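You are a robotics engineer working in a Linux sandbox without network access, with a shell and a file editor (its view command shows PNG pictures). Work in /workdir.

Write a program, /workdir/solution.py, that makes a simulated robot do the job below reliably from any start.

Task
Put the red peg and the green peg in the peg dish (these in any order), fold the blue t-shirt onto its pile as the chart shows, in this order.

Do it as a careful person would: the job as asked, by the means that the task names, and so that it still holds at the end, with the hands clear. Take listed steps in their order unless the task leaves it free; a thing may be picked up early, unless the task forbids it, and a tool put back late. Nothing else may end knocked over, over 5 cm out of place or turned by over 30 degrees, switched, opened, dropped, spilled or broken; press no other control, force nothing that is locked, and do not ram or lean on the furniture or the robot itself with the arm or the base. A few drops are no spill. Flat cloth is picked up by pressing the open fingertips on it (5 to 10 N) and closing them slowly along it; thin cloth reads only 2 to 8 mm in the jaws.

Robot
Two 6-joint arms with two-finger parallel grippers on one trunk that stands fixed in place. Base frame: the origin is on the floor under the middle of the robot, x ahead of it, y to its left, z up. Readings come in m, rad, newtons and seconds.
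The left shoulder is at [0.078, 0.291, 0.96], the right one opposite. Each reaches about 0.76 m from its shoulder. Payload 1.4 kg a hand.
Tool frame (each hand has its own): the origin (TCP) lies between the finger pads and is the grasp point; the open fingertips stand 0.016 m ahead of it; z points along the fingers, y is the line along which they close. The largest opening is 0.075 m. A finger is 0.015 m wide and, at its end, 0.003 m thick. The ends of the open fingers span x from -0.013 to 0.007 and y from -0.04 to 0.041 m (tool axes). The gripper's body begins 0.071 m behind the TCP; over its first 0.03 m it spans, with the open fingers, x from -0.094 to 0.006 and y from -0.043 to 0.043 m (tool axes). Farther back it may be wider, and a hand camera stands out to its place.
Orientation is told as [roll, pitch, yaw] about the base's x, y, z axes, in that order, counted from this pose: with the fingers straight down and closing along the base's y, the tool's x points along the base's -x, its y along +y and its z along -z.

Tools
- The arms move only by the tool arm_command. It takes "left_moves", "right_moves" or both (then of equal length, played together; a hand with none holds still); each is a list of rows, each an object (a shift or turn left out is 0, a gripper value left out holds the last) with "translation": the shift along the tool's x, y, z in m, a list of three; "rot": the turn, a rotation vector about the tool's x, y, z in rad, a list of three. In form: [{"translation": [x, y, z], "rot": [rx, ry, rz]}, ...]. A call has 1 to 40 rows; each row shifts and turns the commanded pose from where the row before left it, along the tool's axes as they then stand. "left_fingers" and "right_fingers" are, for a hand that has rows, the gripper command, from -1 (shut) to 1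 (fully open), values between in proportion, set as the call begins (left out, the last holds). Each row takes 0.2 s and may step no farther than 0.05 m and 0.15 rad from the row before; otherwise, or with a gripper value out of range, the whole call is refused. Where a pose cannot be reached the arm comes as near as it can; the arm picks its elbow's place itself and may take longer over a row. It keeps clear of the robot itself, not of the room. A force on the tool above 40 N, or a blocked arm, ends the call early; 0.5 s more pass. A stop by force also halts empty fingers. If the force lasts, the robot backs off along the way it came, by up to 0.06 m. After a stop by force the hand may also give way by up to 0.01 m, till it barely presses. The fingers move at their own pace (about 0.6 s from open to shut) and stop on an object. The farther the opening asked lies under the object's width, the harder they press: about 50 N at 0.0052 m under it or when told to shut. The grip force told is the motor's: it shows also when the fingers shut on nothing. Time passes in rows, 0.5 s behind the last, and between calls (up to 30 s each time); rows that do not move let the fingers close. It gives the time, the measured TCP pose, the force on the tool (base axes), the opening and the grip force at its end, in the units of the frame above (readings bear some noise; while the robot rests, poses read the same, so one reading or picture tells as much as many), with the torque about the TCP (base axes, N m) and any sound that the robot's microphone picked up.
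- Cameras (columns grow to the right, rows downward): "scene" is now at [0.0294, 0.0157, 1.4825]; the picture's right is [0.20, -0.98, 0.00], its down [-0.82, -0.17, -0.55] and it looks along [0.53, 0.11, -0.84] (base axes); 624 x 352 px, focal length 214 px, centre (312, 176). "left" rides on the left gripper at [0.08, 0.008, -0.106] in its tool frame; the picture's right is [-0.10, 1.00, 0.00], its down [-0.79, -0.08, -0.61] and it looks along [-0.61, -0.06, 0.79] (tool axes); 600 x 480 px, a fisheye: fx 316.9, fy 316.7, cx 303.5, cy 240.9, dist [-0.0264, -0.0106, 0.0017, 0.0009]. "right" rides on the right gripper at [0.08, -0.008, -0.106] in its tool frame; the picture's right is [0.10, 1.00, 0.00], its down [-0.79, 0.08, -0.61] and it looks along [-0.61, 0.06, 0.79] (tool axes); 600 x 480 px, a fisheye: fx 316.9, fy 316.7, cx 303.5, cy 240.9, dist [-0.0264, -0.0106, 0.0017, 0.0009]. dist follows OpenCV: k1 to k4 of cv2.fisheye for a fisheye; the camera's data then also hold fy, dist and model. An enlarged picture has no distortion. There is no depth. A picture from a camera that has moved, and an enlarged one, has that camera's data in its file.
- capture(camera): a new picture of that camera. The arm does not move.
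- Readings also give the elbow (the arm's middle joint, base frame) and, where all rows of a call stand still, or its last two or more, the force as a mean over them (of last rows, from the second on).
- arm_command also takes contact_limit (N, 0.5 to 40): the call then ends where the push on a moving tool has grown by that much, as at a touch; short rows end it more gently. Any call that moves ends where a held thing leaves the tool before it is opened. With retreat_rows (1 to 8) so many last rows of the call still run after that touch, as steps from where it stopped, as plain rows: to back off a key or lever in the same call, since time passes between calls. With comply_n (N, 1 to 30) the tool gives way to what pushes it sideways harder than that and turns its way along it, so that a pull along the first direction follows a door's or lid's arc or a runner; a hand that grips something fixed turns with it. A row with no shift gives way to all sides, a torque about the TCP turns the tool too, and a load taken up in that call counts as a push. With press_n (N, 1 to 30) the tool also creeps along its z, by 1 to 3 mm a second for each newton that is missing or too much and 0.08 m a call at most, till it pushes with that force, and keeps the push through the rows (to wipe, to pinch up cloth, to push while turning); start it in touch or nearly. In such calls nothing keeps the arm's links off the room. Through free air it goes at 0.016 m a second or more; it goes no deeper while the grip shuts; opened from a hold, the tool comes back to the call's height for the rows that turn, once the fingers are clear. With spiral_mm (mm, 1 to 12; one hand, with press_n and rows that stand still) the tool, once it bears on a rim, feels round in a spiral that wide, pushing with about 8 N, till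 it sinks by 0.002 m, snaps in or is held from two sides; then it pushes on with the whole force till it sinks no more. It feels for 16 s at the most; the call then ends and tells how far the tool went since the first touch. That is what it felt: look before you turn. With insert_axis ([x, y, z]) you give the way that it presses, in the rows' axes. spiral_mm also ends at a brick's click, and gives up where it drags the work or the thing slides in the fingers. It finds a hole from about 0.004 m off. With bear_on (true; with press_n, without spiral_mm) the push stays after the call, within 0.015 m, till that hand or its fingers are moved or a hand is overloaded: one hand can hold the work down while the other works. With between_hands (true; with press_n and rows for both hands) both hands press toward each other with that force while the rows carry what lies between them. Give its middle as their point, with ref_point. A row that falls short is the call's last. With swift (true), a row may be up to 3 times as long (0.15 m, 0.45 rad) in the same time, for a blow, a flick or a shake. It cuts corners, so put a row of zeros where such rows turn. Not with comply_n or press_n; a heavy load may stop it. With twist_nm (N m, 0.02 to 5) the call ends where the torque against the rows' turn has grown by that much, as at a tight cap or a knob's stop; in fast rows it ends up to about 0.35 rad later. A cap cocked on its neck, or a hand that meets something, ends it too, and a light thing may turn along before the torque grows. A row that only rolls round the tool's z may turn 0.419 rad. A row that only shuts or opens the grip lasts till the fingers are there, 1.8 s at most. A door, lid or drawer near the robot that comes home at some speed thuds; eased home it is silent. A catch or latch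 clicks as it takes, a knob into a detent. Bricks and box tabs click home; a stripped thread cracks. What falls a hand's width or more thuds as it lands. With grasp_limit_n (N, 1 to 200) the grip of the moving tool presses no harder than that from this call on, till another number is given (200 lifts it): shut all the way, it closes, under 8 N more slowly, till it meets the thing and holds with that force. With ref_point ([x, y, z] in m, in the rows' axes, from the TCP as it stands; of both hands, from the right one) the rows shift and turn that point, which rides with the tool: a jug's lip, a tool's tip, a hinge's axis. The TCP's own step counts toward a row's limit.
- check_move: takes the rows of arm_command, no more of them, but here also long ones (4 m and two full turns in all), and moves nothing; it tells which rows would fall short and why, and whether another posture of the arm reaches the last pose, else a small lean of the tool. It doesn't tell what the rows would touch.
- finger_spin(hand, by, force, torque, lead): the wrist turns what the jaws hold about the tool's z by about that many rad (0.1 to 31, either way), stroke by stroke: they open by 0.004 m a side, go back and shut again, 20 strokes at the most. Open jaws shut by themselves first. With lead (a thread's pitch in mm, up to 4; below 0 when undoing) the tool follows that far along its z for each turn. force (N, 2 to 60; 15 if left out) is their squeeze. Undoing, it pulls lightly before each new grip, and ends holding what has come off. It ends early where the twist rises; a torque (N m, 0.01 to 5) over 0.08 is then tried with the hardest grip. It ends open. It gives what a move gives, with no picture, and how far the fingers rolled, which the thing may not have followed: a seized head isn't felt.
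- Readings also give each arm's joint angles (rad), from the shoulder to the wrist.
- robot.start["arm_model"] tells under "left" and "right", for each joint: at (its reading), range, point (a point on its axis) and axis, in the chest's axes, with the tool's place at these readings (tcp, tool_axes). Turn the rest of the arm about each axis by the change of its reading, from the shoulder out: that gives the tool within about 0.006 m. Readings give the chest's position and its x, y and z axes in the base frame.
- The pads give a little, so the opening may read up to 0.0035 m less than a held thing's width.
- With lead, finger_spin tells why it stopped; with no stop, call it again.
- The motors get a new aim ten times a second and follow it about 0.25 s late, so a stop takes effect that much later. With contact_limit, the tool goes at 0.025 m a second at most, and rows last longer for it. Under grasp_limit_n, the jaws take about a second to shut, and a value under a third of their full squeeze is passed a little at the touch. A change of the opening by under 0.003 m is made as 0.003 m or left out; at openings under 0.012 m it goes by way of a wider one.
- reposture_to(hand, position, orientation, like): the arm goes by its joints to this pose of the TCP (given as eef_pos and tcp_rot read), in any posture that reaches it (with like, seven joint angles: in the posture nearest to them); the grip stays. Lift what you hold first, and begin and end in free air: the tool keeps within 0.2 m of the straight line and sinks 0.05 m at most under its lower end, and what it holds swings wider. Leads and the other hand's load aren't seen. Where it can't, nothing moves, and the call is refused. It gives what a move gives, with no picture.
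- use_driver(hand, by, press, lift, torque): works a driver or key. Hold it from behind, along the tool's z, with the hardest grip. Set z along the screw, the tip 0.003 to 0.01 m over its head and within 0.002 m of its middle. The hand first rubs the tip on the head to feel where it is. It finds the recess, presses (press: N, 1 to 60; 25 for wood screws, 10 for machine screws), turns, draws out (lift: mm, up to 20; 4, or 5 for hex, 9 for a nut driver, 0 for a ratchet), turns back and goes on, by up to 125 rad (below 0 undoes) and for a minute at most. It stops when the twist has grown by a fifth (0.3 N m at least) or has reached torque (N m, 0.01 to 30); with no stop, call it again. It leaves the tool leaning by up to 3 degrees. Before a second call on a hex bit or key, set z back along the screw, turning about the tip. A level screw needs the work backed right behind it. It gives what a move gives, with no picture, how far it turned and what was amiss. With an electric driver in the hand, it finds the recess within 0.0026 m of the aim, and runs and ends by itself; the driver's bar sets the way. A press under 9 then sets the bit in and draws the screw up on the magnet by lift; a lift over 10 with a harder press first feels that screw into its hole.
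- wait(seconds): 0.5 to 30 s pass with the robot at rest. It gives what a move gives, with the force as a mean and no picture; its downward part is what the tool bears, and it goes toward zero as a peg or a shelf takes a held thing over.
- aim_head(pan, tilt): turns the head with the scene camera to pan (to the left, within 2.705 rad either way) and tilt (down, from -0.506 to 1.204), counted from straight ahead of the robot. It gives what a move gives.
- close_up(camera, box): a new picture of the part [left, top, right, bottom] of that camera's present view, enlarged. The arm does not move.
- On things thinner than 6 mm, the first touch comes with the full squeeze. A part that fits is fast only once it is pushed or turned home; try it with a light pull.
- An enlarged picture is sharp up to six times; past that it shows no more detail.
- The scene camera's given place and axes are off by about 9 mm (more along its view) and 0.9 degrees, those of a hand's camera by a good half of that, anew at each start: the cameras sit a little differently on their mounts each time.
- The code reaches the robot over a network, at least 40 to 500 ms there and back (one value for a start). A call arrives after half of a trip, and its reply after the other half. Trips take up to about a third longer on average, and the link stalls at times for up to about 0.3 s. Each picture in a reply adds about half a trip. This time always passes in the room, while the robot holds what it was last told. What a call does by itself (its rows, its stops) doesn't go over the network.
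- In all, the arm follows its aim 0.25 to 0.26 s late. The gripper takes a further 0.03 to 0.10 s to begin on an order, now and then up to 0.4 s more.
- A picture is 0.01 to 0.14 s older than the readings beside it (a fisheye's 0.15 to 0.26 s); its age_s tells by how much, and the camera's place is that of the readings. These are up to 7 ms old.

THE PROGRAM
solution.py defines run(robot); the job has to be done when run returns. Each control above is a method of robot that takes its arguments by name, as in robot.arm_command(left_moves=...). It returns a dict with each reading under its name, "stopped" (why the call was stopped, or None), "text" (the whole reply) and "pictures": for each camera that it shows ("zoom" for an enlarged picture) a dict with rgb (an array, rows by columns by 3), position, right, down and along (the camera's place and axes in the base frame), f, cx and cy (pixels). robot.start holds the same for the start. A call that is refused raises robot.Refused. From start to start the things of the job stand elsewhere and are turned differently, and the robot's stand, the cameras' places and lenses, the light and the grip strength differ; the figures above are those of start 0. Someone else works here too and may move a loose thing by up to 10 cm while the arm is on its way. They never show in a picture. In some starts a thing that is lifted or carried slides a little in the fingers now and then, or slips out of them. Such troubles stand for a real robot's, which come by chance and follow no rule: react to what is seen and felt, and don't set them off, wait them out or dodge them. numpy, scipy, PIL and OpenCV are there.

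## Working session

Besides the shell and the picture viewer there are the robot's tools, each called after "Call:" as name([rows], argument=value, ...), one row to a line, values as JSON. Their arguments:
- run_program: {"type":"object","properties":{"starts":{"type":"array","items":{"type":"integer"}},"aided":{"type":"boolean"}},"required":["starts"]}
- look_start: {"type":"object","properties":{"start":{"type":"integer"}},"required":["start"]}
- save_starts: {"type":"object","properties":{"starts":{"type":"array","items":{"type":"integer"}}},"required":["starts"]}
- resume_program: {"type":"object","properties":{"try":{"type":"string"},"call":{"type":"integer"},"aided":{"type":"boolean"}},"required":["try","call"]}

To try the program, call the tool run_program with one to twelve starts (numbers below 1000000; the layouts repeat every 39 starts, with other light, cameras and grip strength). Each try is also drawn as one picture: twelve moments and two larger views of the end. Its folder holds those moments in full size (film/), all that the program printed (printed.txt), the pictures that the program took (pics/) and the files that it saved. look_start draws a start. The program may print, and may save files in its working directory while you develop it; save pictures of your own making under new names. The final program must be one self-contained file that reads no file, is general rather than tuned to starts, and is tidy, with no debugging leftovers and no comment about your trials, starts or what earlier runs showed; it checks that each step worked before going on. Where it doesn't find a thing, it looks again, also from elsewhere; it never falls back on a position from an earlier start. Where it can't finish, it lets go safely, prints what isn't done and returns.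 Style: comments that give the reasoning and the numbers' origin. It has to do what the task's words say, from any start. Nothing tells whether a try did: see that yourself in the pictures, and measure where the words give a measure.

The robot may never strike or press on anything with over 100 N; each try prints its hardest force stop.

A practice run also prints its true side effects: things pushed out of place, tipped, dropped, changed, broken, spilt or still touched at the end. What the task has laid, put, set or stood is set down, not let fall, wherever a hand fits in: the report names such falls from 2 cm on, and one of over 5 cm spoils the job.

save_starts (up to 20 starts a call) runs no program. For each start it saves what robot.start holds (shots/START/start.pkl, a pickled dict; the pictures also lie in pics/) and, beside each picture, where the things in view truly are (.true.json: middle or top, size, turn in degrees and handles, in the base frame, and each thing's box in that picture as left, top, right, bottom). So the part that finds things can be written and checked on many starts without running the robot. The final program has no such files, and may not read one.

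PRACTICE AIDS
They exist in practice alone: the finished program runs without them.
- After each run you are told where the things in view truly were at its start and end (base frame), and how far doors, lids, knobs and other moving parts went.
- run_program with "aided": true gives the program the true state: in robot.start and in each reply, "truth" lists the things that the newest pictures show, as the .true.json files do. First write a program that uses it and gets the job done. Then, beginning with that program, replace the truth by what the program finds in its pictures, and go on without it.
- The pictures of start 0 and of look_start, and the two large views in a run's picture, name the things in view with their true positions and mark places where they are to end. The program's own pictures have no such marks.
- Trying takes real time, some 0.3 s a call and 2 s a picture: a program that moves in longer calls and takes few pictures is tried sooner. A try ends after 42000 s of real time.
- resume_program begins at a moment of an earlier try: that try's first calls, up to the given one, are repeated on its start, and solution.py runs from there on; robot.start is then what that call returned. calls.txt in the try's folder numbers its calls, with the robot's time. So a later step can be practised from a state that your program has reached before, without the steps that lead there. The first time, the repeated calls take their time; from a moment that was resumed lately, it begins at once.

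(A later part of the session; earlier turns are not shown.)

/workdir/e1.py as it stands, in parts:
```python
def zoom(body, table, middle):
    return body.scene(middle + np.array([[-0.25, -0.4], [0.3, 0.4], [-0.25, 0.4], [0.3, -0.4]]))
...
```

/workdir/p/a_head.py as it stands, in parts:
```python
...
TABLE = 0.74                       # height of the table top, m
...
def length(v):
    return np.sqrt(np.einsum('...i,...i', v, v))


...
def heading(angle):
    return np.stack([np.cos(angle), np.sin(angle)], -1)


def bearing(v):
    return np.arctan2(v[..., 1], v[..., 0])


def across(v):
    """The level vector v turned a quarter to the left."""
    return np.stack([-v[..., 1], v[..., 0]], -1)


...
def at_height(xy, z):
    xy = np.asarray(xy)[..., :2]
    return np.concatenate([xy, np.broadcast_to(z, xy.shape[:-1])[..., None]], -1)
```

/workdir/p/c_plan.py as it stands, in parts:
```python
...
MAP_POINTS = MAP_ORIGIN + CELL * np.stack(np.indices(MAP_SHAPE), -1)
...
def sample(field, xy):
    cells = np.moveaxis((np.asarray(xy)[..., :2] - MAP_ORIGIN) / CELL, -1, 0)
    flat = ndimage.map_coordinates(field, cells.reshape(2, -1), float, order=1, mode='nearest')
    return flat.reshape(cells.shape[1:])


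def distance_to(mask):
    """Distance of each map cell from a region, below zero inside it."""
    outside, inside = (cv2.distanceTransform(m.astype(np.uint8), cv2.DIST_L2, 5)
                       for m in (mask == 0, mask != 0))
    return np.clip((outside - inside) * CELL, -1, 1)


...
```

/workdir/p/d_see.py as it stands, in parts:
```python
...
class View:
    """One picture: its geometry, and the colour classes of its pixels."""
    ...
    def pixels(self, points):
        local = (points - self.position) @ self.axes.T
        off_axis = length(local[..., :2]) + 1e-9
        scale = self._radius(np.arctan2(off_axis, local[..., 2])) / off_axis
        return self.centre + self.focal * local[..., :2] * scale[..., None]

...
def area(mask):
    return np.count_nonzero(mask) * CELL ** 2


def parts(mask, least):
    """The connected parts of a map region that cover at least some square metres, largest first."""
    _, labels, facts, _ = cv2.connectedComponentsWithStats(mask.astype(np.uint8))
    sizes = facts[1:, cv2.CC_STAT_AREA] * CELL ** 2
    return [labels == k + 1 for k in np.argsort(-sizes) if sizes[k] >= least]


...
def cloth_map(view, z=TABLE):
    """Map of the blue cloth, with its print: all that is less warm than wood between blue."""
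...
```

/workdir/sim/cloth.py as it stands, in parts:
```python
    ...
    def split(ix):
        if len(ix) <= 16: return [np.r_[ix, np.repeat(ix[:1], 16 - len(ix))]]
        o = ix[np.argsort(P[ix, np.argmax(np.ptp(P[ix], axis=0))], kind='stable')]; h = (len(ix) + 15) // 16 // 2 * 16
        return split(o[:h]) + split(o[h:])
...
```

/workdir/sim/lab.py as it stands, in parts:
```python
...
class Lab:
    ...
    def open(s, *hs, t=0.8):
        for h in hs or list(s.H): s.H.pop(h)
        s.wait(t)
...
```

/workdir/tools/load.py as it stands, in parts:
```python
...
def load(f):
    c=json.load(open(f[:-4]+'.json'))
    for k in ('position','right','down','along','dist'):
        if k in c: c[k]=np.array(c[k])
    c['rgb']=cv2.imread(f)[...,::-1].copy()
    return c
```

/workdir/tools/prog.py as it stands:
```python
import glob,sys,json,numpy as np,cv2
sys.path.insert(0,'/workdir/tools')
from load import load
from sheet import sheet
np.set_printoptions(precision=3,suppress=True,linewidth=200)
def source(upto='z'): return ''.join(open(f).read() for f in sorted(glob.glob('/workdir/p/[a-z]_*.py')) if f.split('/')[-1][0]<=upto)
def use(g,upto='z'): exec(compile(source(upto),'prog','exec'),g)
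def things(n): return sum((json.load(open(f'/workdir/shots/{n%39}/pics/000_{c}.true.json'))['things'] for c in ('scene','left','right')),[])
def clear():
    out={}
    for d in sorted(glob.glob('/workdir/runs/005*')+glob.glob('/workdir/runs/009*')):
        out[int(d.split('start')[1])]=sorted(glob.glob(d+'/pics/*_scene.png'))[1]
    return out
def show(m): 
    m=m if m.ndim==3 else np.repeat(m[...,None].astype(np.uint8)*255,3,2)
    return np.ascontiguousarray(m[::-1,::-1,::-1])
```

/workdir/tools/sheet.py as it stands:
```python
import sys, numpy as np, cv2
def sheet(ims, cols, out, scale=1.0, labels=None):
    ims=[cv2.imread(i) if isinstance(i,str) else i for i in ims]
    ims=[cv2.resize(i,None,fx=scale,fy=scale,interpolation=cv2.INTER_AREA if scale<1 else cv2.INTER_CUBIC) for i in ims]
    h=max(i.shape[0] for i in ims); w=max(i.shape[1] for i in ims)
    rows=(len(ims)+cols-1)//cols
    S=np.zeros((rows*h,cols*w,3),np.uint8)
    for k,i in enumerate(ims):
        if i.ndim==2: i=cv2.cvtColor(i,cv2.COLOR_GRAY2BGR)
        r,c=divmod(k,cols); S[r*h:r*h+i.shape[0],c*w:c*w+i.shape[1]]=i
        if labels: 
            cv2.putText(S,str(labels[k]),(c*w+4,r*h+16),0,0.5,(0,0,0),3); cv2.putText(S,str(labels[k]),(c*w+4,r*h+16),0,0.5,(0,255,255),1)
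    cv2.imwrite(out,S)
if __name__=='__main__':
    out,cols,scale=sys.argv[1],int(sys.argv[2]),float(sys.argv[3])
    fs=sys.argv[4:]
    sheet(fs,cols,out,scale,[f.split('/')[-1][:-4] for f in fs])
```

```bash
cd /workdir; for n in 19 4 6 7 28; do echo == $n; grep "#\|!!" runs/022_start$n/log.txt | grep -v "lag\|fault\|mount" | cut -c1-230 | sed "s/('peg di.*)\]//; s/'folded', //g"; done
```

```text
== 19
   # pile [ 0.475 -0.416] -31.1045 [0.188 0.167]
   # TRUE [([0.475, -0.41, 0.771], -120.0), ([0.479, -0.418, 0.75], -122.0)]
   # dish [0.496 0.332] 90.0 [0.125 0.117]
   # TRUE [([0.475, -0.41, 0.771], -120.0), ([0.479, -0.418, 0.75], -122.0)]
   # GOAL aside
   # left over 0.0
   # GOAL work
   # push side 1 slant 0.2 way 0.18 turn 30.9397 expect [ 0.488 -0.236] -0.1648 hand 1 opening 0.075 short None
   # pile [ 0.521 -0.237] 2.127 [0.192 0.164]
   # TRUE []
   # push side 3 slant -0.6 way 0.0329 turn 5.6619 expect [ 0.505 -0.265] 7.7889 hand 1 opening 0.075 short None
   # pile [ 0.52  -0.273] 5.4971 [0.192 0.164]
   # TRUE []
   # push side 1 slant 0.4 way 0.0437 turn 3.7571 expect [ 0.498 -0.236] 9.2542 hand 1 opening 0.075 short -0.0211
   # pile [ 0.508 -0.255] 11.5461 [0.193 0.164]
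   # TRUE []
   # push side 1 slant 0.6 way 0.0106 turn 0.0 expect [ 0.501 -0.247] 11.5461 hand 1 opening 0.075 short -0.0012
   # pile [ 0.504 -0.248] 13.2649 [0.193 0.165]
   # TRUE []
   # left over 0.0243
   # GOAL from_home
   # push side 3 slant -0.2 way 0.18 turn -30.9397 expect [ 0.461 -0.423] -17.6748 hand 1 opening 0.075 short -0.0128
   # pile [ 0.468 -0.423] -19.3937 [0.189 0.165]
   # TRUE [([0.469, -0.417, 0.771], -107.0), ([0.477, -0.423, 0.75], -109.0)]
   # push side 1 slant 0.0 way 0.0329 turn -5.6619 expect [ 0.481 -0.393] -25.0556 hand 1 opening 0.075 short 0.0005
   # pile [ 0.483 -0.388] -23.3367 [0.188 0.168]
   # TRUE [([0.483, -0.382, 0.771], -111.0)]
   # push side 3 slant 0.2 way 0.0329 turn -5.6619 expect [ 0.475 -0.419] -28.9986 hand 1 opening 0.075 short -0.0144
   # pile [ 0.471 -0.417] -31.2904 [0.187 0.17 ]
   # TRUE [([0.47, -0.413, 0.771], -119.0), ([0.478, -0.414, 0.75], -121.0)]
   # left over 0.0045
   # GOAL <lambda>
   # push side 0 slant 0.0 way 0.1356 turn 0.0 expect [0.496 0.468] 90.0 hand 0 opening 0.075 short None
   # dish [0.499 0.463] 81.9786 [0.127 0.116]
   # TRUE [([0.47, -0.413, 0.771], -119.0), 
   # left over 0.014
   # GOAL from_home
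   # push side 2 slant 0.0 way 0.1356 turn 11.6563 expect [0.494 0.327] 93.6349 hand 0 opening 0.0604 short None
   # dish [0.488 0.331] 92.489 [0.127 0.116]
   # TRUE [([0.47, -0.413, 0.771], -119.0), ([0.478, -0.414, 0.75], -121.0), 
   # push side 3 slant 0.0 way 0.008 turn -1.3751 expect [0.496 0.331] 91.1139 hand 0 opening 0.075 short None
      !! stops so far: 1, the hardest at 40 N
      !! stopped in row 5 (left hand): the force on the tool passed its limit at 40 N (the readings are from after the stop); the commanded pose is now the measured one
      !! stops so far: 1, the hardest at 40 N
      !! stops so far: 1, the hardest at 40 N
   # dish [0.489 0.331] 91.1139 [0.127 0.116]
   # TRUE [([0.47, -0.413, 0.771], -119.0), ([0.478, -0.414, 0.75], -121.0), 
   # left over 0.008
   # ALL DONE
== 4
   # pile [ 0.538 -0.341] -11.379 [0.182 0.159]
   # TRUE [
   # dish [0.441 0.422] 10.81 [0.123 0.115]
   # TRUE [
   # shift [-0.004 -0.02 ] misfit 0.0132
   # corner reads 0.0439
   # corner reads 0.023
   # pile [ 0.538 -0.343] -11.379 [0.182 0.161]
   # TRUE [
   # shift [-0.008 -0.03 ] misfit 0.028
   # corner reads 0.0
   # corner reads 0.0
   # pile [ 0.545 -0.331] -13.0978 [0.187 0.168]
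   # TRUE [
== 6
   # pile [ 0.645 -0.358] 10.882 [0.185 0.153]
   # TRUE [
   # dish [0.384 0.471] 180.0 [0.121 0.115]
   # TRUE [
   # shift [-0.02  -0.018] misfit 0.0217
   # corner reads 0.0459
   # corner reads 0.0204
   # pile [ 0.645 -0.359] 12.6009 [0.186 0.155]
   # TRUE [
   # shift [-0.018 -0.036] misfit 0.0391
   # corner reads 0.0
   # corner reads 0.0
   # pile [ 0.646 -0.359] 12.0279 [0.186 0.155]
   # TRUE [
== 7
   # pile [ 0.552 -0.393] -8.0718 [0.181 0.156]
   # TRUE [
   # dish [0.458 0.331] 74.6275 [0.121 0.112]
   # TRUE [
   # pile [ 0.534 -0.392] -9.2177 [0.182 0.156]
   # TRUE [
   # pile [ 0.523 -0.392] -10.3636 [0.182 0.157]
   # TRUE [
== 28
   # pile [ 0.655 -0.378] 8.3956 [0.191 0.159]
   # TRUE []
   # dish [0.54  0.385] 92.8648 [0.126 0.116]
   # TRUE []
   # pile [ 0.621 -0.381] 8.3956 [0.192 0.159]
   # TRUE []
   # pile [ 0.607 -0.382] 4.9579 [0.192 0.16 ]
   # TRUE []
```

View /workdir/runs/022_start17/film.png

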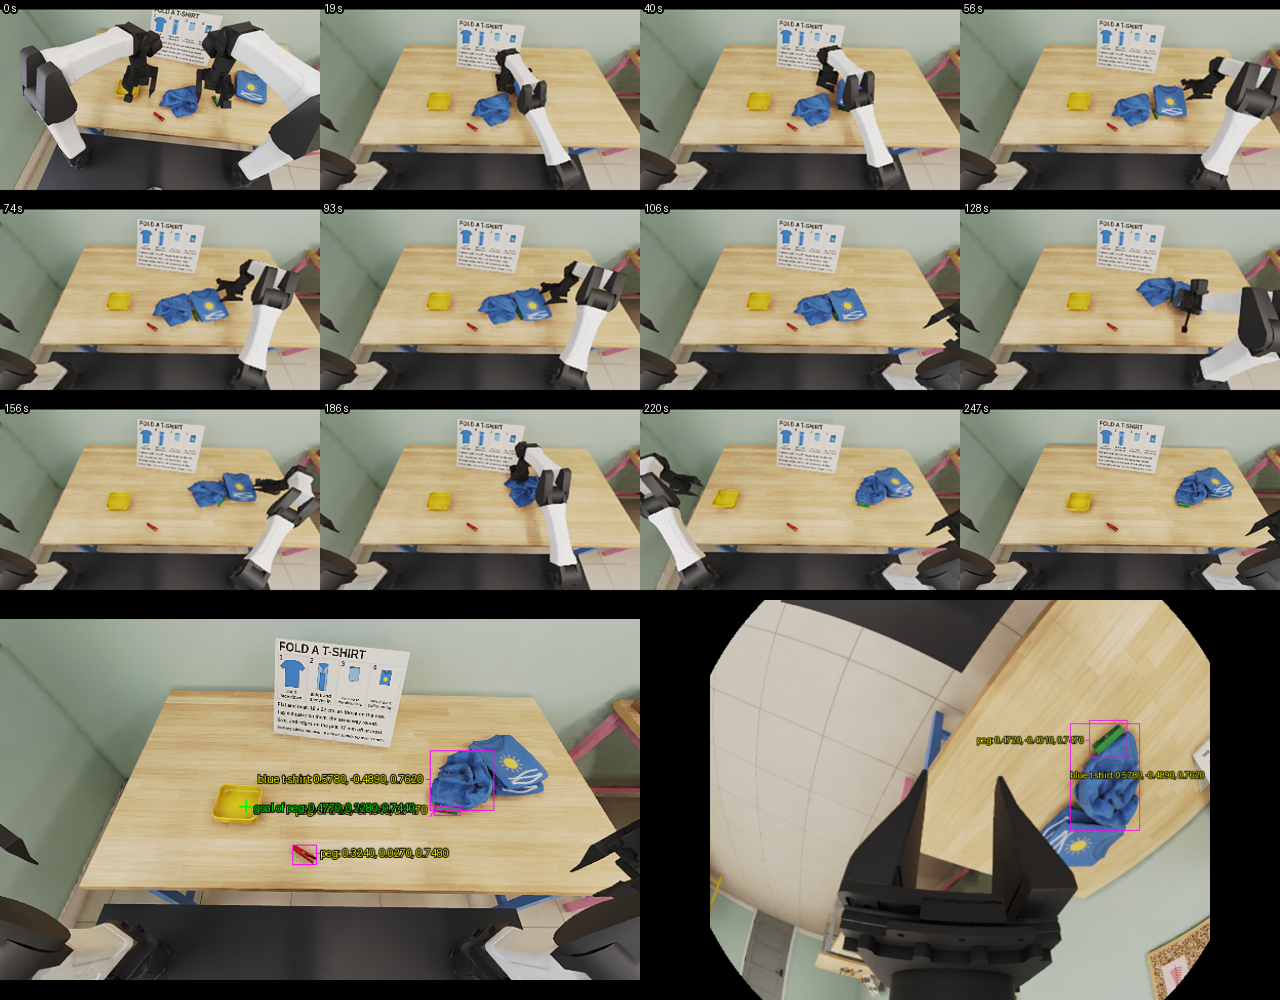

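```bash
cd /workdir; ls runs/022_start28/pics | grep png | tr '\n' ' '; ls runs/022_start7/pics | grep png | tr '\n' ' '; rm -f view/a.png; python - <<'E'
import cv2,glob,numpy as np
rows=[]
for n in (28,7,19):
    fs=sorted(glob.glob(f'/workdir/runs/022_start{n}/pics/*zoom.png')); fs=[fs[1],fs[3],fs[4]] if n!=19 else [fs[1],fs[3],fs[9]]
    ims=[cv2.imread(f) for f in fs]; print([i.shape for i in ims])
    rows.append(np.hstack([cv2.resize(i[i.shape[0]//2-110:i.shape[0]//2+110,i.shape[1]//2-150:i.shape[1]//2+150],(450,330),interpolation=cv2.INTER_CUBIC) for i in ims]))
cv2.imwrite('/workdir/view/a.png',np.vstack(rows))
E
sed -n '/right_moves/,+1p' runs/022_start28/log.txt | cut -c1-140 | tail -24
```

```text
000_left.png 000_right.png 000_scene.png 003_scene.png 004_zoom.png 005_zoom.png 006_zoom.png 010_right.png 012_right.png 016_zoom.png 020_right.png 022_right.png 026_zoom.png 000_left.png 000_right.png 000_scene.png 003_scene.png 004_zoom.png 005_zoom.png 006_zoom.png 010_right.png 012_right.png 015_zoom.png 019_right.png 022_right.png 025_zoom.png [(352, 624, 3), (352, 624, 3), (352, 624, 3)]
[(352, 624, 3), (352, 624, 3), (352, 624, 3)]
[(352, 624, 3), (352, 624, 3), (352, 624, 3)]
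  1 t=2.2 cpu 0.0 real 8 arm_command left_moves=7 right_moves=7 swift=True
      l p=[0.159 0.471 1.038] F=[1.4, 1.3, 2.3] w=0.0749
  7 t=8.6 cpu 0.1 real 8 arm_command right_moves=7 right_fingers=1.0 swift=True
      r p=[ 0.581 -0.387  0.856] F=[-9.1, 1.9, -2.6] w=0.0749
  8 t=10.7 cpu 0.0 real 9 arm_command right_moves=7
      r p=[ 0.578 -0.387  0.795] F=[-1.9, 1.3, 6.1] w=0.0749
 10 t=13.0 cpu 0.0 real 11 arm_command right_moves=5
      r p=[ 0.545 -0.391  0.796] F=[7.3, 0.6, 4.4] w=0.0749
 12 t=14.8 cpu 0.0 real 9 arm_command right_moves=2
      r p=[ 0.547 -0.388  0.852] F=[6.1, -1.4, -0.3] w=0.0749
 13 t=16.9 cpu 0.0 real 7 arm_command right_moves=6 swift=True
      r p=[ 0.163 -0.472  1.041] F=[1.4, -1.4, 2.6] w=0.0749
 15 t=19.6 cpu 0.2 real 6 arm_command right_moves=6 right_fingers=1.0 swift=True
      r p=[ 0.543 -0.389  0.851] F=[-8.6, 1.3, -1.5] w=0.0749
 16 t=22.7 cpu 0.0 real 15 arm_command right_moves=11
      r p=[ 0.545 -0.391  0.788] F=[-3.8, 1.3, 18.1] w=0.0749
 18 t=25.2 cpu 0.0 real 14 arm_command right_moves=6
      r p=[ 0.538 -0.393  0.789] F=[7.3, 0.8, 15.8] w=0.0749
 20 t=27.3 cpu 0.0 real 13 arm_command right_moves=4
      r p=[ 0.538 -0.391  0.848] F=[1.5, -1.1, -0.7] w=0.0749
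 21 t=29.5 cpu 0.0 real 9 arm_command right_moves=6 swift=True
      r p=[ 0.162 -0.473  1.042] F=[1.5, 0.0, 2.0] w=0.0749
```

View /workdir/view/a.png

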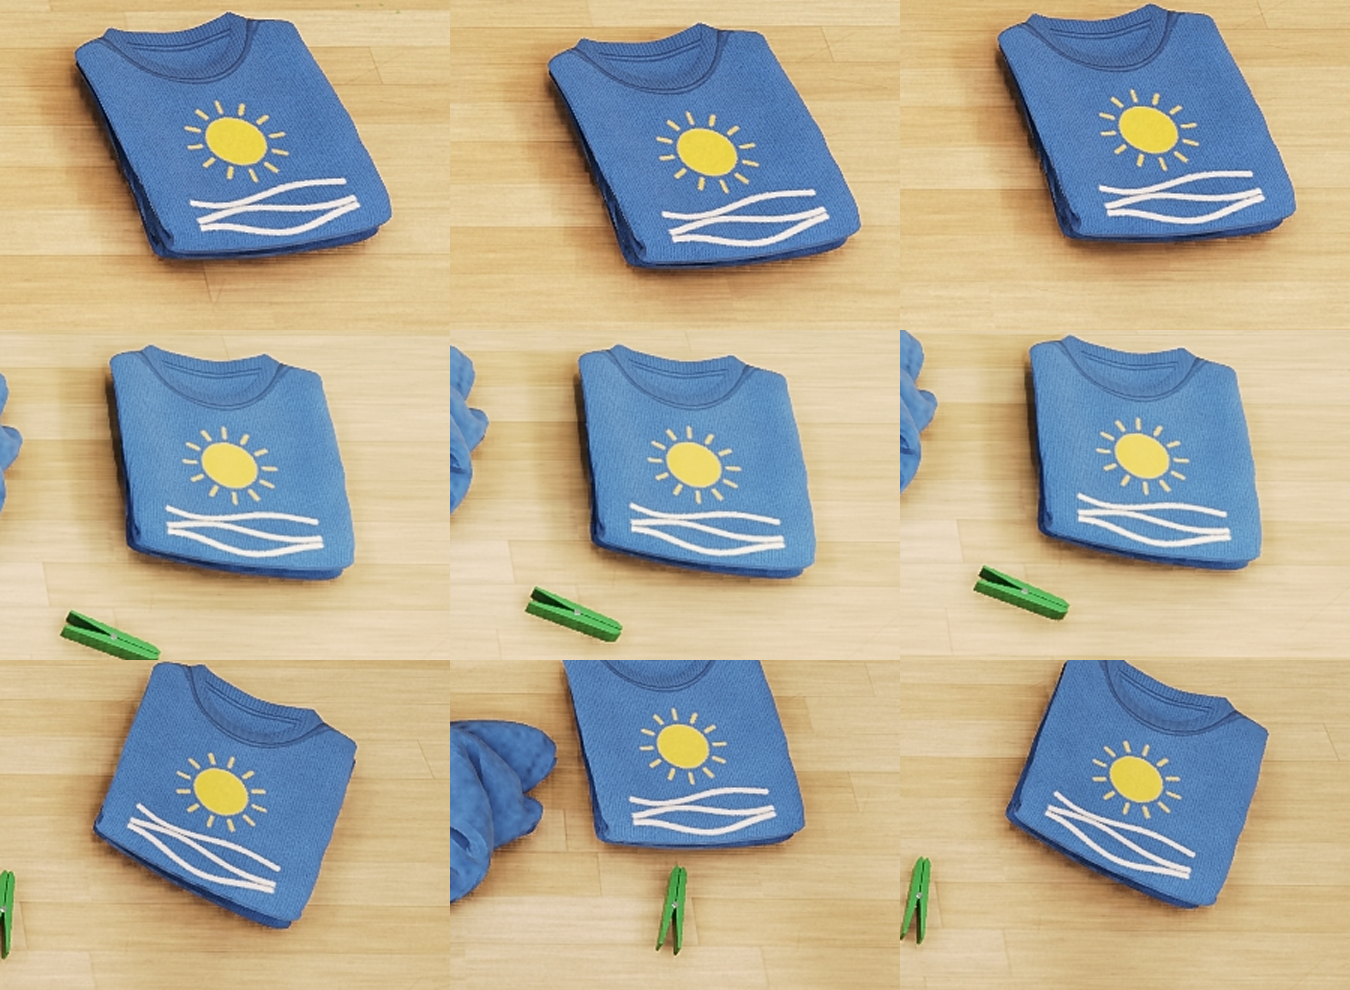

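```bash
cd /workdir; for n in 19 17 16; do echo == $n; grep -B9 "stopped in row" runs/022_start$n/log.txt | grep "push side\|p=\|stopped in\|# pile\|# dish" | cut -c1-150; done; echo; grep "# p\|GOAL\|left over" runs/022_start12/log.txt | cut -c1-150; grep "# p\|GOAL\|left over" runs/022_start17/log.txt | cut -c1-150 | head -12;  grep -A2 "t=.* arm_command" runs/021_start19/log.txt | grep "p=" | tail -14
```

```text
== 19
   # push side 3 slant 0.0 way 0.008 turn -1.3751 expect [0.496 0.331] 91.1139 hand 0 opening 0.075 short None
      l p=[0.384 0.335 0.828] F=[-1.7, 0.7, 2.0] w=0.0751
      l p=[0.384 0.334 0.758] F=[-1.1, -0.5, 4.2] w=0.0747
      !! stopped in row 5 (left hand): the force on the tool passed its limit at 40 N (the readings are from after the stop); the commanded pose is no
== 17
   # push side 0 slant -0.4 way 0.1022 turn 0.0 expect [ 0.591 -0.477] -16.4139 hand 1 opening 0.075 short None
      r p=[ 0.388 -0.353  0.838] F=[-0.4, -1.0, 2.7] w=0.0749
      r p=[ 0.391 -0.354  0.77 ] F=[-0.3, 0.2, 3.1] w=0.0749
      !! stopped in row 4 (right hand): the force on the tool passed its limit at 40 N (the readings are from after the stop); the commanded pose is n
      r p=[ 0.392 -0.358  0.766] F=[0.6, 1.3, 7.7] w=0.0749
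      !! stopped in row 6 (right hand): the force on the tool passed its limit at 41 N (the readings are from after the stop); the commanded pose is n
      r p=[ 0.399 -0.353  0.838] F=[0.5, -0.4, 2.0] w=0.0749
      r p=[ 0.403 -0.355  0.768] F=[-0.5, 1.4, 7.8] w=0.0749
      !! stopped in row 6 (right hand): the force on the tool passed its limit at 42 N (the readings are from after the stop); the commanded pose is n
      r p=[ 0.395 -0.356  0.764] F=[1.4, 1.5, 8.9] w=0.0749
      !! stopped in row 5 (right hand): the force on the tool passed its limit at 44 N (the readings are from after the stop); the commanded pose is n
      r p=[ 0.398 -0.356  0.837] F=[0.4, -0.9, 2.1] w=0.0749
      r p=[ 0.405 -0.359  0.771] F=[0.8, -0.4, -0.2] w=0.0749
      !! stopped in row 4 (right hand): the force on the tool passed its limit at 40 N (the readings are from after the stop); the commanded pose is n
== 16
   # push side 1 slant 0.6 way 0.0248 turn -2.1331 expect [ 0.407 -0.374] 3.1591 hand 1 opening 0.075 short -0.0059
      r p=[ 0.454 -0.504  0.835] F=[-5.1, 3.8, -1.0] w=0.0749
      r p=[ 0.458 -0.505  0.8  ] F=[0.1, 0.5, 1.2] w=0.0749
      !! stopped in row 3 (right hand): the force on the tool passed its limit at 40 N (the readings are from after the stop); the commanded pose is n
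      r p=[ 0.444 -0.491  0.842] F=[-2.3, 1.9, -0.9] w=0.0749
      r p=[ 0.446 -0.491  0.8  ] F=[0.6, 0.6, 0.6] w=0.0749
      !! stopped in row 3 (right hand): the force on the tool passed its limit at 40 N (the readings are from after the stop); the commanded pose is n
      l p=[0.479 0.038 0.838] F=[-7.3, 5.2, -1.1] w=0.0746
      l p=[0.477 0.042 0.798] F=[-4.9, 3.3, 0.1] w=0.0746
      !! stopped in row 4 (left hand): the force on the tool passed its limit at 40 N (the readings are from after the stop); the commanded pose is no
      l p=[0.476 0.045 0.79 ] F=[0.7, 0.4, -0.2] w=0.0746
      !! stopped in row 2 (left hand): the force on the tool passed its limit at 40 N (the readings are from after the stop); the commanded pose is no

   # pile [ 0.409 -0.121] 6.755 [0.191 0.166]
   # GOAL aside
   # push side 3 slant 0.0 way 0.18 turn 0.0 expect [ 0.43 -0.3 ] 6.755 hand 1 opening 0.075 short None
   # pile [ 0.436 -0.296] 4.4631 [0.189 0.159]
   # push side 3 slant -0.2 way 0.077 turn 0.0 expect [ 0.426 -0.372] 4.4631 hand 1 opening 0.075 short -0.0003
   # pile [ 0.437 -0.375] 2.7443 [0.189 0.158]
   # left over 0.0262
   # GOAL work
   # push side 1 slant 0.0 way 0.18 turn 0.0 expect [ 0.428 -0.195] 2.7443 hand 1 opening 0.075 short None
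   # pile [ 0.438 -0.191] 6.182 [0.188 0.166]
   # left over 0.0076
   # GOAL from_home
   # push side 1 slant 0.4 way 0.077 turn 0.0 expect [ 0.401 -0.123] 6.182 hand 1 opening 0.075 short -0.008
   # pile [ 0.417 -0.121] 9.0468 [0.19  0.169]
   # push side 1 slant 0.6 way 0.0106 turn -0.9125 expect [ 0.41  -0.114] 8.1343 hand 1 opening 0.075 short -0.0081
   # pile [ 0.414 -0.11 ] 12.145 [0.191 0.17 ]
   # push side 3 slant -0.2 way 0.0248 turn -4.2662 expect [ 0.413 -0.135] 7.8789 hand 1 opening 0.075 short -0.0037
   # pile [ 0.415 -0.13 ] 7.3059 [0.19  0.173]
   # push side 1 slant 0.6 way 0.0106 turn -0.9125 expect [ 0.408 -0.122] 6.3934 hand 1 opening 0.075 short -0.0111
   # pile [ 0.414 -0.122] 11.55 [0.191 0.172]
   # left over 0.0131
   # GOAL <lambda>
   # push side 0 slant 0.6 way 0.058 turn 0.0 expect [0.322 0.45 ] 47.2918 hand 0 opening 0.0604 short None
   # push side 0 slant 0.6 way 0.058 turn 0.0 expect [0.323 0.45 ] 46.1459 hand 0 opening 0.0604 short 0.03
   # push side 0 slant 0.6 way 0.058 turn 0.0 expect [0.323 0.45 ] 46.1459 hand 0 opening 0.0604 short 0.03
   # push side 0 slant 0.6 way 0.058 turn 0.0 expect [0.322 0.45 ] 46.7189 hand 0 opening 0.0604 short 0.03
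   # push side 0 slant 0.6 way 0.058 turn 0.0 expect [0.321 0.451] 47.8648 hand 0 opening 0.0604 short 0.03
   # push side 0 slant 0.6 way 0.058 turn 0.0 expect [0.323 0.45 ] 46.1459 hand 0 opening 0.0604 short 0.03
   # push side 0 slant 0.6 way 0.058 turn 0.0 expect [0.323 0.45 ] 46.1459 hand 0 opening 0.0604 short 0.03
   # push side 0 slant 0.6 way 0.058 turn 0.0 expect [0.321 0.451] 47.8648 hand 0 opening 0.0604 short 0.03
   # push side 0 slant 0.6 way 0.058 turn 0.0 expect [0.321 0.451] 47.8648 hand 0 opening 0.0604 short 0.03
   # push side 0 slant 0.6 way 0.058 turn 0.0 expect [0.323 0.45 ] 46.1459 hand 0 opening 0.0604 short 0.03
   # left over 0.0572
   # GOAL from_home
   # left over 0.0014
   # pile [ 0.567 -0.498] -15.6062 [0.18  0.155]
   # GOAL aside
   # left over 0.0
   # GOAL work
   # push side 1 slant 0.2 way 0.18 turn 30.9397 expect [ 0.532 -0.321] 15.3335 hand 1 opening 0.025 short None
   # pile [ 0.563 -0.31 ] 6.7391 [0.187 0.153]
   # push side 3 slant -0.6 way 0.1022 turn 0.0 expect [ 0.515 -0.4  ] 6.7391 hand 1 opening 0.075 short None
   # pile [ 0.538 -0.391] 1.5825 [0.185 0.157]
   # push side 1 slant 0.6 way 0.1356 turn 0.0 expect [ 0.459 -0.281] 1.5825 hand 1 opening 0.0406 short -0.0234
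   # pile [ 0.53  -0.319] -18.471 [0.181 0.166]
   # push side 3 slant -0.6 way 0.1022 turn 17.5657 expect [ 0.459 -0.392] -0.9054 hand 1 opening 0.0604 short 0.0024
   # pile [ 0.491 -0.398] 5.9701 [0.187 0.157]
      r p=[ 0.374 -0.418  0.811] F=[3.2, -2.8, -0.8] w=0.0067
      r p=[ 0.371 -0.415  0.812] F=[1.3, -2.8, 0.0] w=0.0455
      r p=[ 0.372 -0.415  0.867] F=[0.5, 0.4, -1.5] w=0.0455
      r p=[ 0.162 -0.47   1.048] F=[0.8, -0.1, 2.4] w=0.0455
      r p=[ 0.46  -0.391  0.871] F=[-5.0, 1.1, 0.0] w=0.0607
      r p=[ 0.462 -0.395  0.808] F=[-1.8, 0.5, 3.9] w=0.0603
      r p=[ 0.471 -0.396  0.81 ] F=[-2.3, 2.3, 2.2] w=0.0603
      r p=[ 0.474 -0.393  0.877] F=[-0.5, 0.3, -1.7] w=0.0607
      r p=[ 0.158 -0.474  1.049] F=[1.1, -0.3, 0.8] w=0.0607
      r p=[ 0.477 -0.405  0.872] F=[-2.6, 0.1, 0.0] w=0.0607
      r p=[ 0.479 -0.405  0.807] F=[-1.5, 0.8, 7.9] w=0.0607
      r p=[ 0.472 -0.397  0.805] F=[3.0, -1.7, 4.9] w=0.0596
      r p=[ 0.473 -0.393  0.873] F=[-4.4, 0.6, -2.3] w=0.0596
      r p=[ 0.159 -0.468  1.05 ] F=[0.6, -0.4, 0.1] w=0.0596
```

```bash
cd /workdir; ls runs | tr '\n' ' '; rm -f view/a.png; for n in 2 5 13 15 19 20; do ls runs/012_start$n/pics/*zoom.png | wc -l; done; python - <<'E'
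import cv2,glob,numpy as np
rows=[]
for n in (2,5,13,15,19,20):
    fs=sorted(glob.glob(f'/workdir/runs/012_start{n}/pics/*zoom.png'))
    ims=[cv2.resize(cv2.imread(f)[:,70:554],(220,160),interpolation=cv2.INTER_AREA) for f in fs][:12]
    for f,i in zip(fs,ims): cv2.putText(i,f'{n}:'+f.split('/')[-1][:3],(2,12),0,0.45,(0,0,255),1)
    ims+= [np.zeros((160,220,3),np.uint8)]*(-len(ims)%6)
    rows+=[np.hstack(ims[k:k+6]) for k in range(0,len(ims),6)]
print(len(rows)); cv2.imwrite('/workdir/view/a.png',np.vstack(rows[:6])); cv2.imwrite('/workdir/view/b.png',np.vstack(rows[6:]))
E
```

```text
003_start6 004_start6 005_start0 005_start12 005_start16 005_start17 005_start21 005_start22 005_start23 005_start29 005_start3 005_start33 005_start36 005_start8 006_start2 006_start25 006_start4 006_start5 006_start6 006_start8 007_start2 007_start25 007_start32 007_start38 007_start4 007_start5 008_start1 008_start10 008_start14 008_start15 008_start7 008_start9 009_start1 009_start10 009_start14 009_start15 009_start7 009_start9 010_start11 010_start13 010_start18 010_start19 010_start2 010_start20 010_start24 010_start25 010_start26 010_start4 010_start5 010_start6 011_start20 011_start22 011_start27 011_start28 011_start30 011_start31 011_start32 011_start34 011_start35 011_start37 011_start38 011_start8 012_start13 012_start15 012_start19 012_start2 012_start20 012_start5 013_start2 014_start5 015_start19 016_start19 017_start19 018_start19 019_start19 020_start19 020_start20 020_start21 021_start19 022_start12 022_start16 022_start17 022_start19 022_start28 022_start4 022_start6 022_start7 10
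14
10
8
12
10
12
```

View /workdir/view/a.png

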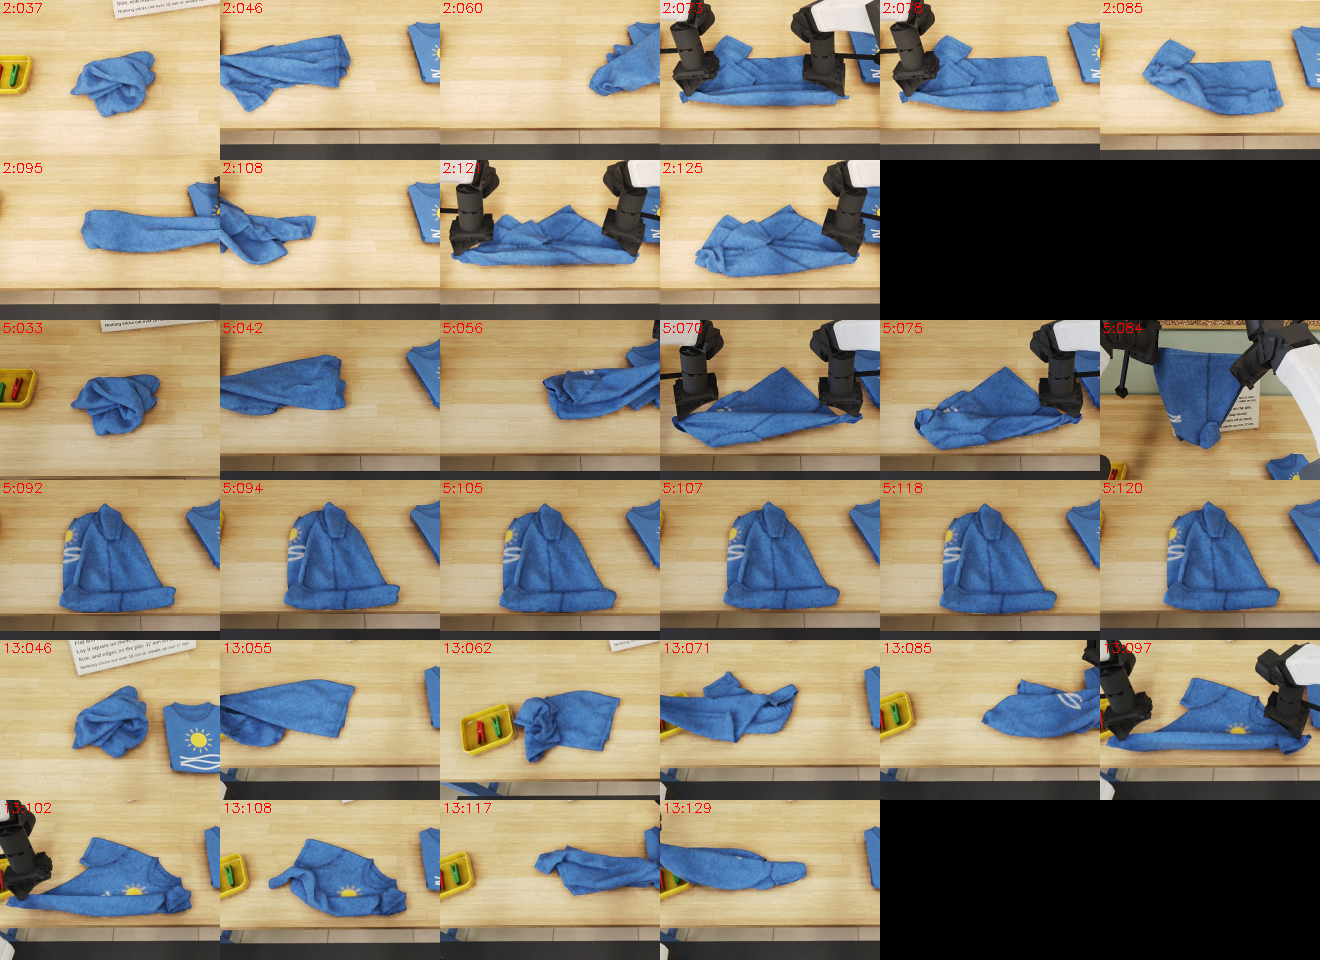

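View /workdir/view/b.png

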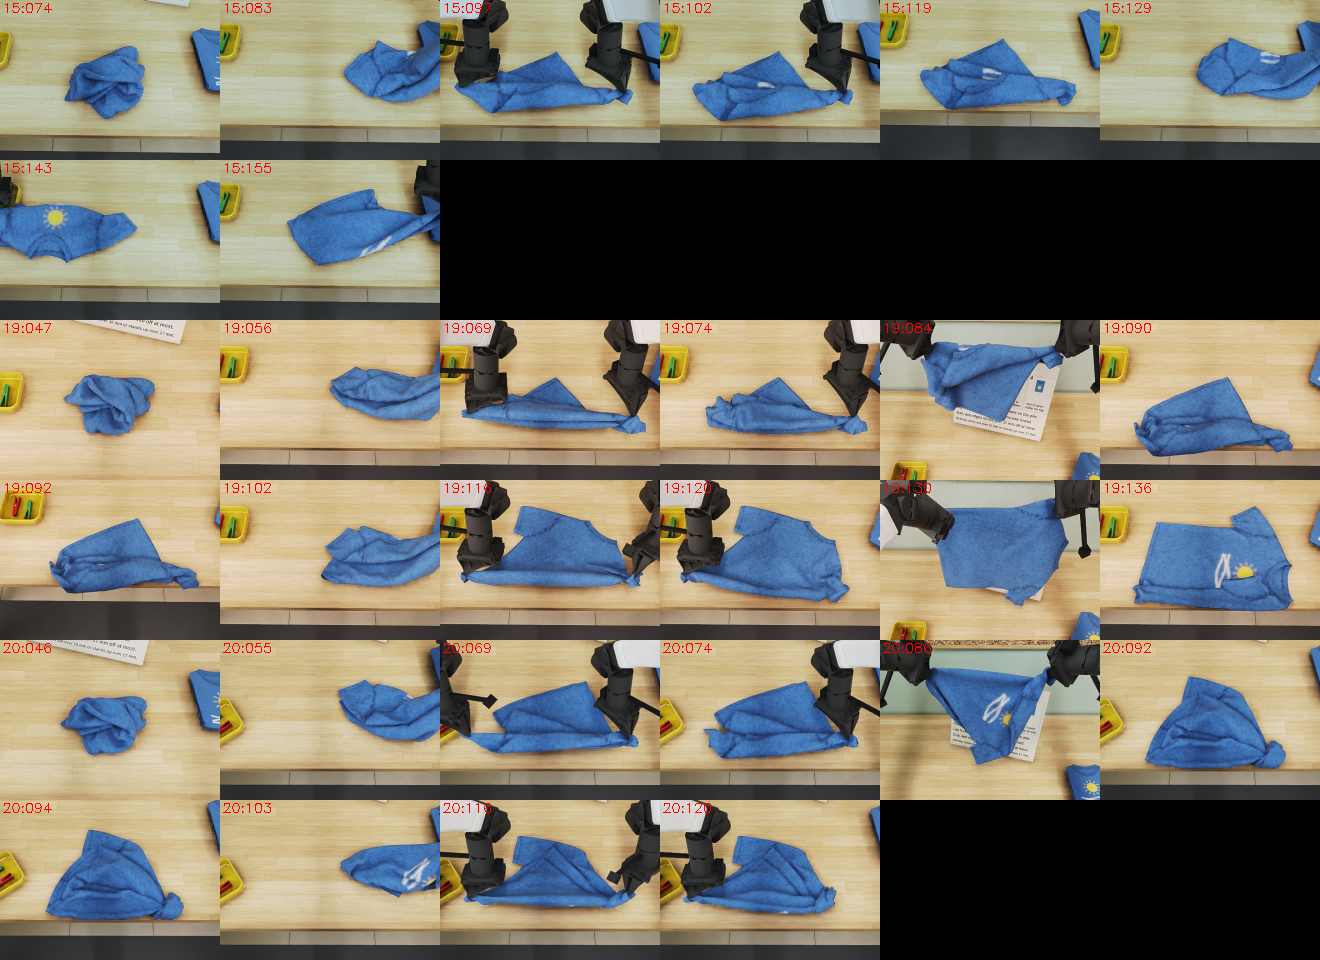

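```bash
cd /workdir; cat tools/load.py; ls runs/016_start19/pics/*zoom.png runs/017_start19/pics/*zoom.png runs/021_start19/pics/*zoom.png | sed 's/runs.//; s/_start19.pics//' | tr '\n' ' '; cat > /tmp/fit.py <<'E'
# The outline of half the shirt as it lies flat: distance from the middle line, height above the hem.
PATTERN = np.array([[0.04, 0], [0.148, 0], [0.15, 0.25], [0.19, 0.235], [0.245, 0.313], [0.137, 0.386], [0.052, 0.433]])
class Lie:
    def __init__(self, cloth, out):
        steps = np.r_[0, np.cumsum(length(np.diff(PATTERN, axis=0)))]
        edge = np.stack([np.interp(np.arange(0, steps[-1], 0.016), steps, a) for a in PATTERN.T], -1) - [0.1, 0.2]
        field = np.minimum(np.abs(distance_to(cloth)), 0.02)
        weights = np.where(edge[:, 0] > 0.055, 0.5, 1.0); weights /= weights.sum()
        best = (np.inf, MAP_POINTS[cloth].mean(0) + 0.08 * out, bearing(out), (1, -1))
        for span, step, swing, turns in ((0.12, 0.012, 0.7, 21), (0.014, 0.002, 0.08, 9)):
            _, origin, angle, ways = best
            shifts = origin + np.stack(np.mgrid[-span:span + 1e-6:step, -span:span + 1e-6:step], -1).reshape(-1, 2)
            for way, turn in itertools.product(ways, angle + np.linspace(-swing, swing, turns)):
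                axes = np.array([heading(turn), way * across(heading(turn))])
                misfit = sample(field, shifts[:, None] + edge @ axes) @ weights
                if misfit.min() < best[0]:
                    best = (misfit.min(), shifts[np.argmin(misfit)], turn, (way,))
        self.misfit, origin, turn, (way,) = best
        self.out, self.up = heading(turn), way * across(heading(turn))
        self.origin = origin - 0.1 * self.out - 0.2 * self.up
    def at(self, b, a): return self.origin + np.multiply.outer(b, self.out) + np.multiply.outer(a, self.up)
E
cat > /tmp/t.py <<'E'
import sys,glob,time; sys.path.insert(0,'/workdir/tools')
import prog,numpy as np,cv2
from load import load
G=globals(); prog.use(G,'d'); exec(open('/tmp/fit.py').read())
F=[f'runs/012_start{n}/pics/{k:03d}_zoom.png' for n,k in ((2,78),(2,125),(5,92),(13,102),(15,102),(19,120),(19,136),(20,74),(20,92),(20,120))]
F+=sorted(glob.glob('runs/016_start19/pics/*zoom.png'))[-3:]+sorted(glob.glob('runs/017_start19/pics/*zoom.png'))[:6]+sorted(glob.glob('runs/021_start19/pics/*zoom.png'))[:5]
ims=[]
for f in F:
    v=View(load(f)); ps=parts(cloth_map(v,TABLE+0.003),0.004); m=ps[0]; t=time.time(); l=Lie(m,heading(0.0)); t=time.time()-t
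    im=v.rgb[...,::-1].copy(); P=v.pixels(at_height(l.at(*PATTERN.T),TABLE+0.003)); cv2.polylines(im,[np.round(P).astype(np.int32)],False,(0,0,255),2)
    im=cv2.resize(im[:,70:554],(220,160),interpolation=cv2.INTER_AREA); cv2.putText(im,f'{f[5:8]}:{f[-12:-9]} {l.misfit*1000:.1f} A{area(m):.3f}',(2,12),0,0.45,(0,0,0),1); ims.append(im)
print(t); ims+=[ims[0]*0]*(-len(ims)%6); cv2.imwrite('view/a.png',np.vstack([np.hstack(ims[k:k+6]) for k in range(0,len(ims),6)]))
E
rm -f view/a.png; python /tmp/t.py
```

```text
import json, glob, numpy as np, cv2, sys
sys.path.insert(0,'/workdir/src')
def load(f):
    c=json.load(open(f[:-4]+'.json'))
    for k in ('position','right','down','along','dist'):
        if k in c: c[k]=np.array(c[k])
    c['rgb']=cv2.imread(f)[...,::-1].copy()
    return c
016/147_zoom.png 016/159_zoom.png 017/147_zoom.png 017/159_zoom.png 017/162_zoom.png 017/165_zoom.png 017/172_zoom.png 017/182_zoom.png 017/190_zoom.png 017/198_zoom.png 017/204_zoom.png 017/205_zoom.png 017/213_zoom.png 017/220_zoom.png 017/230_zoom.png 017/232_zoom.png 017/238_zoom.png 021/147_zoom.png 021/159_zoom.png 021/162_zoom.png 021/165_zoom.png 021/172_zoom.png 021/182_zoom.png 021/188_zoom.png 021/198_zoom.png 021/202_zoom.png 021/207_zoom.png 021/215_zoom.png 021/216_zoom.png 021/226_zoom.png 021/230_zoom.png 021/232_zoom.png 021/234_zoom.png 021/240_zoom.png 021/250_zoom.png 021/260_zoom.png 021/261_zoom.png 0.0449068546295166
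```

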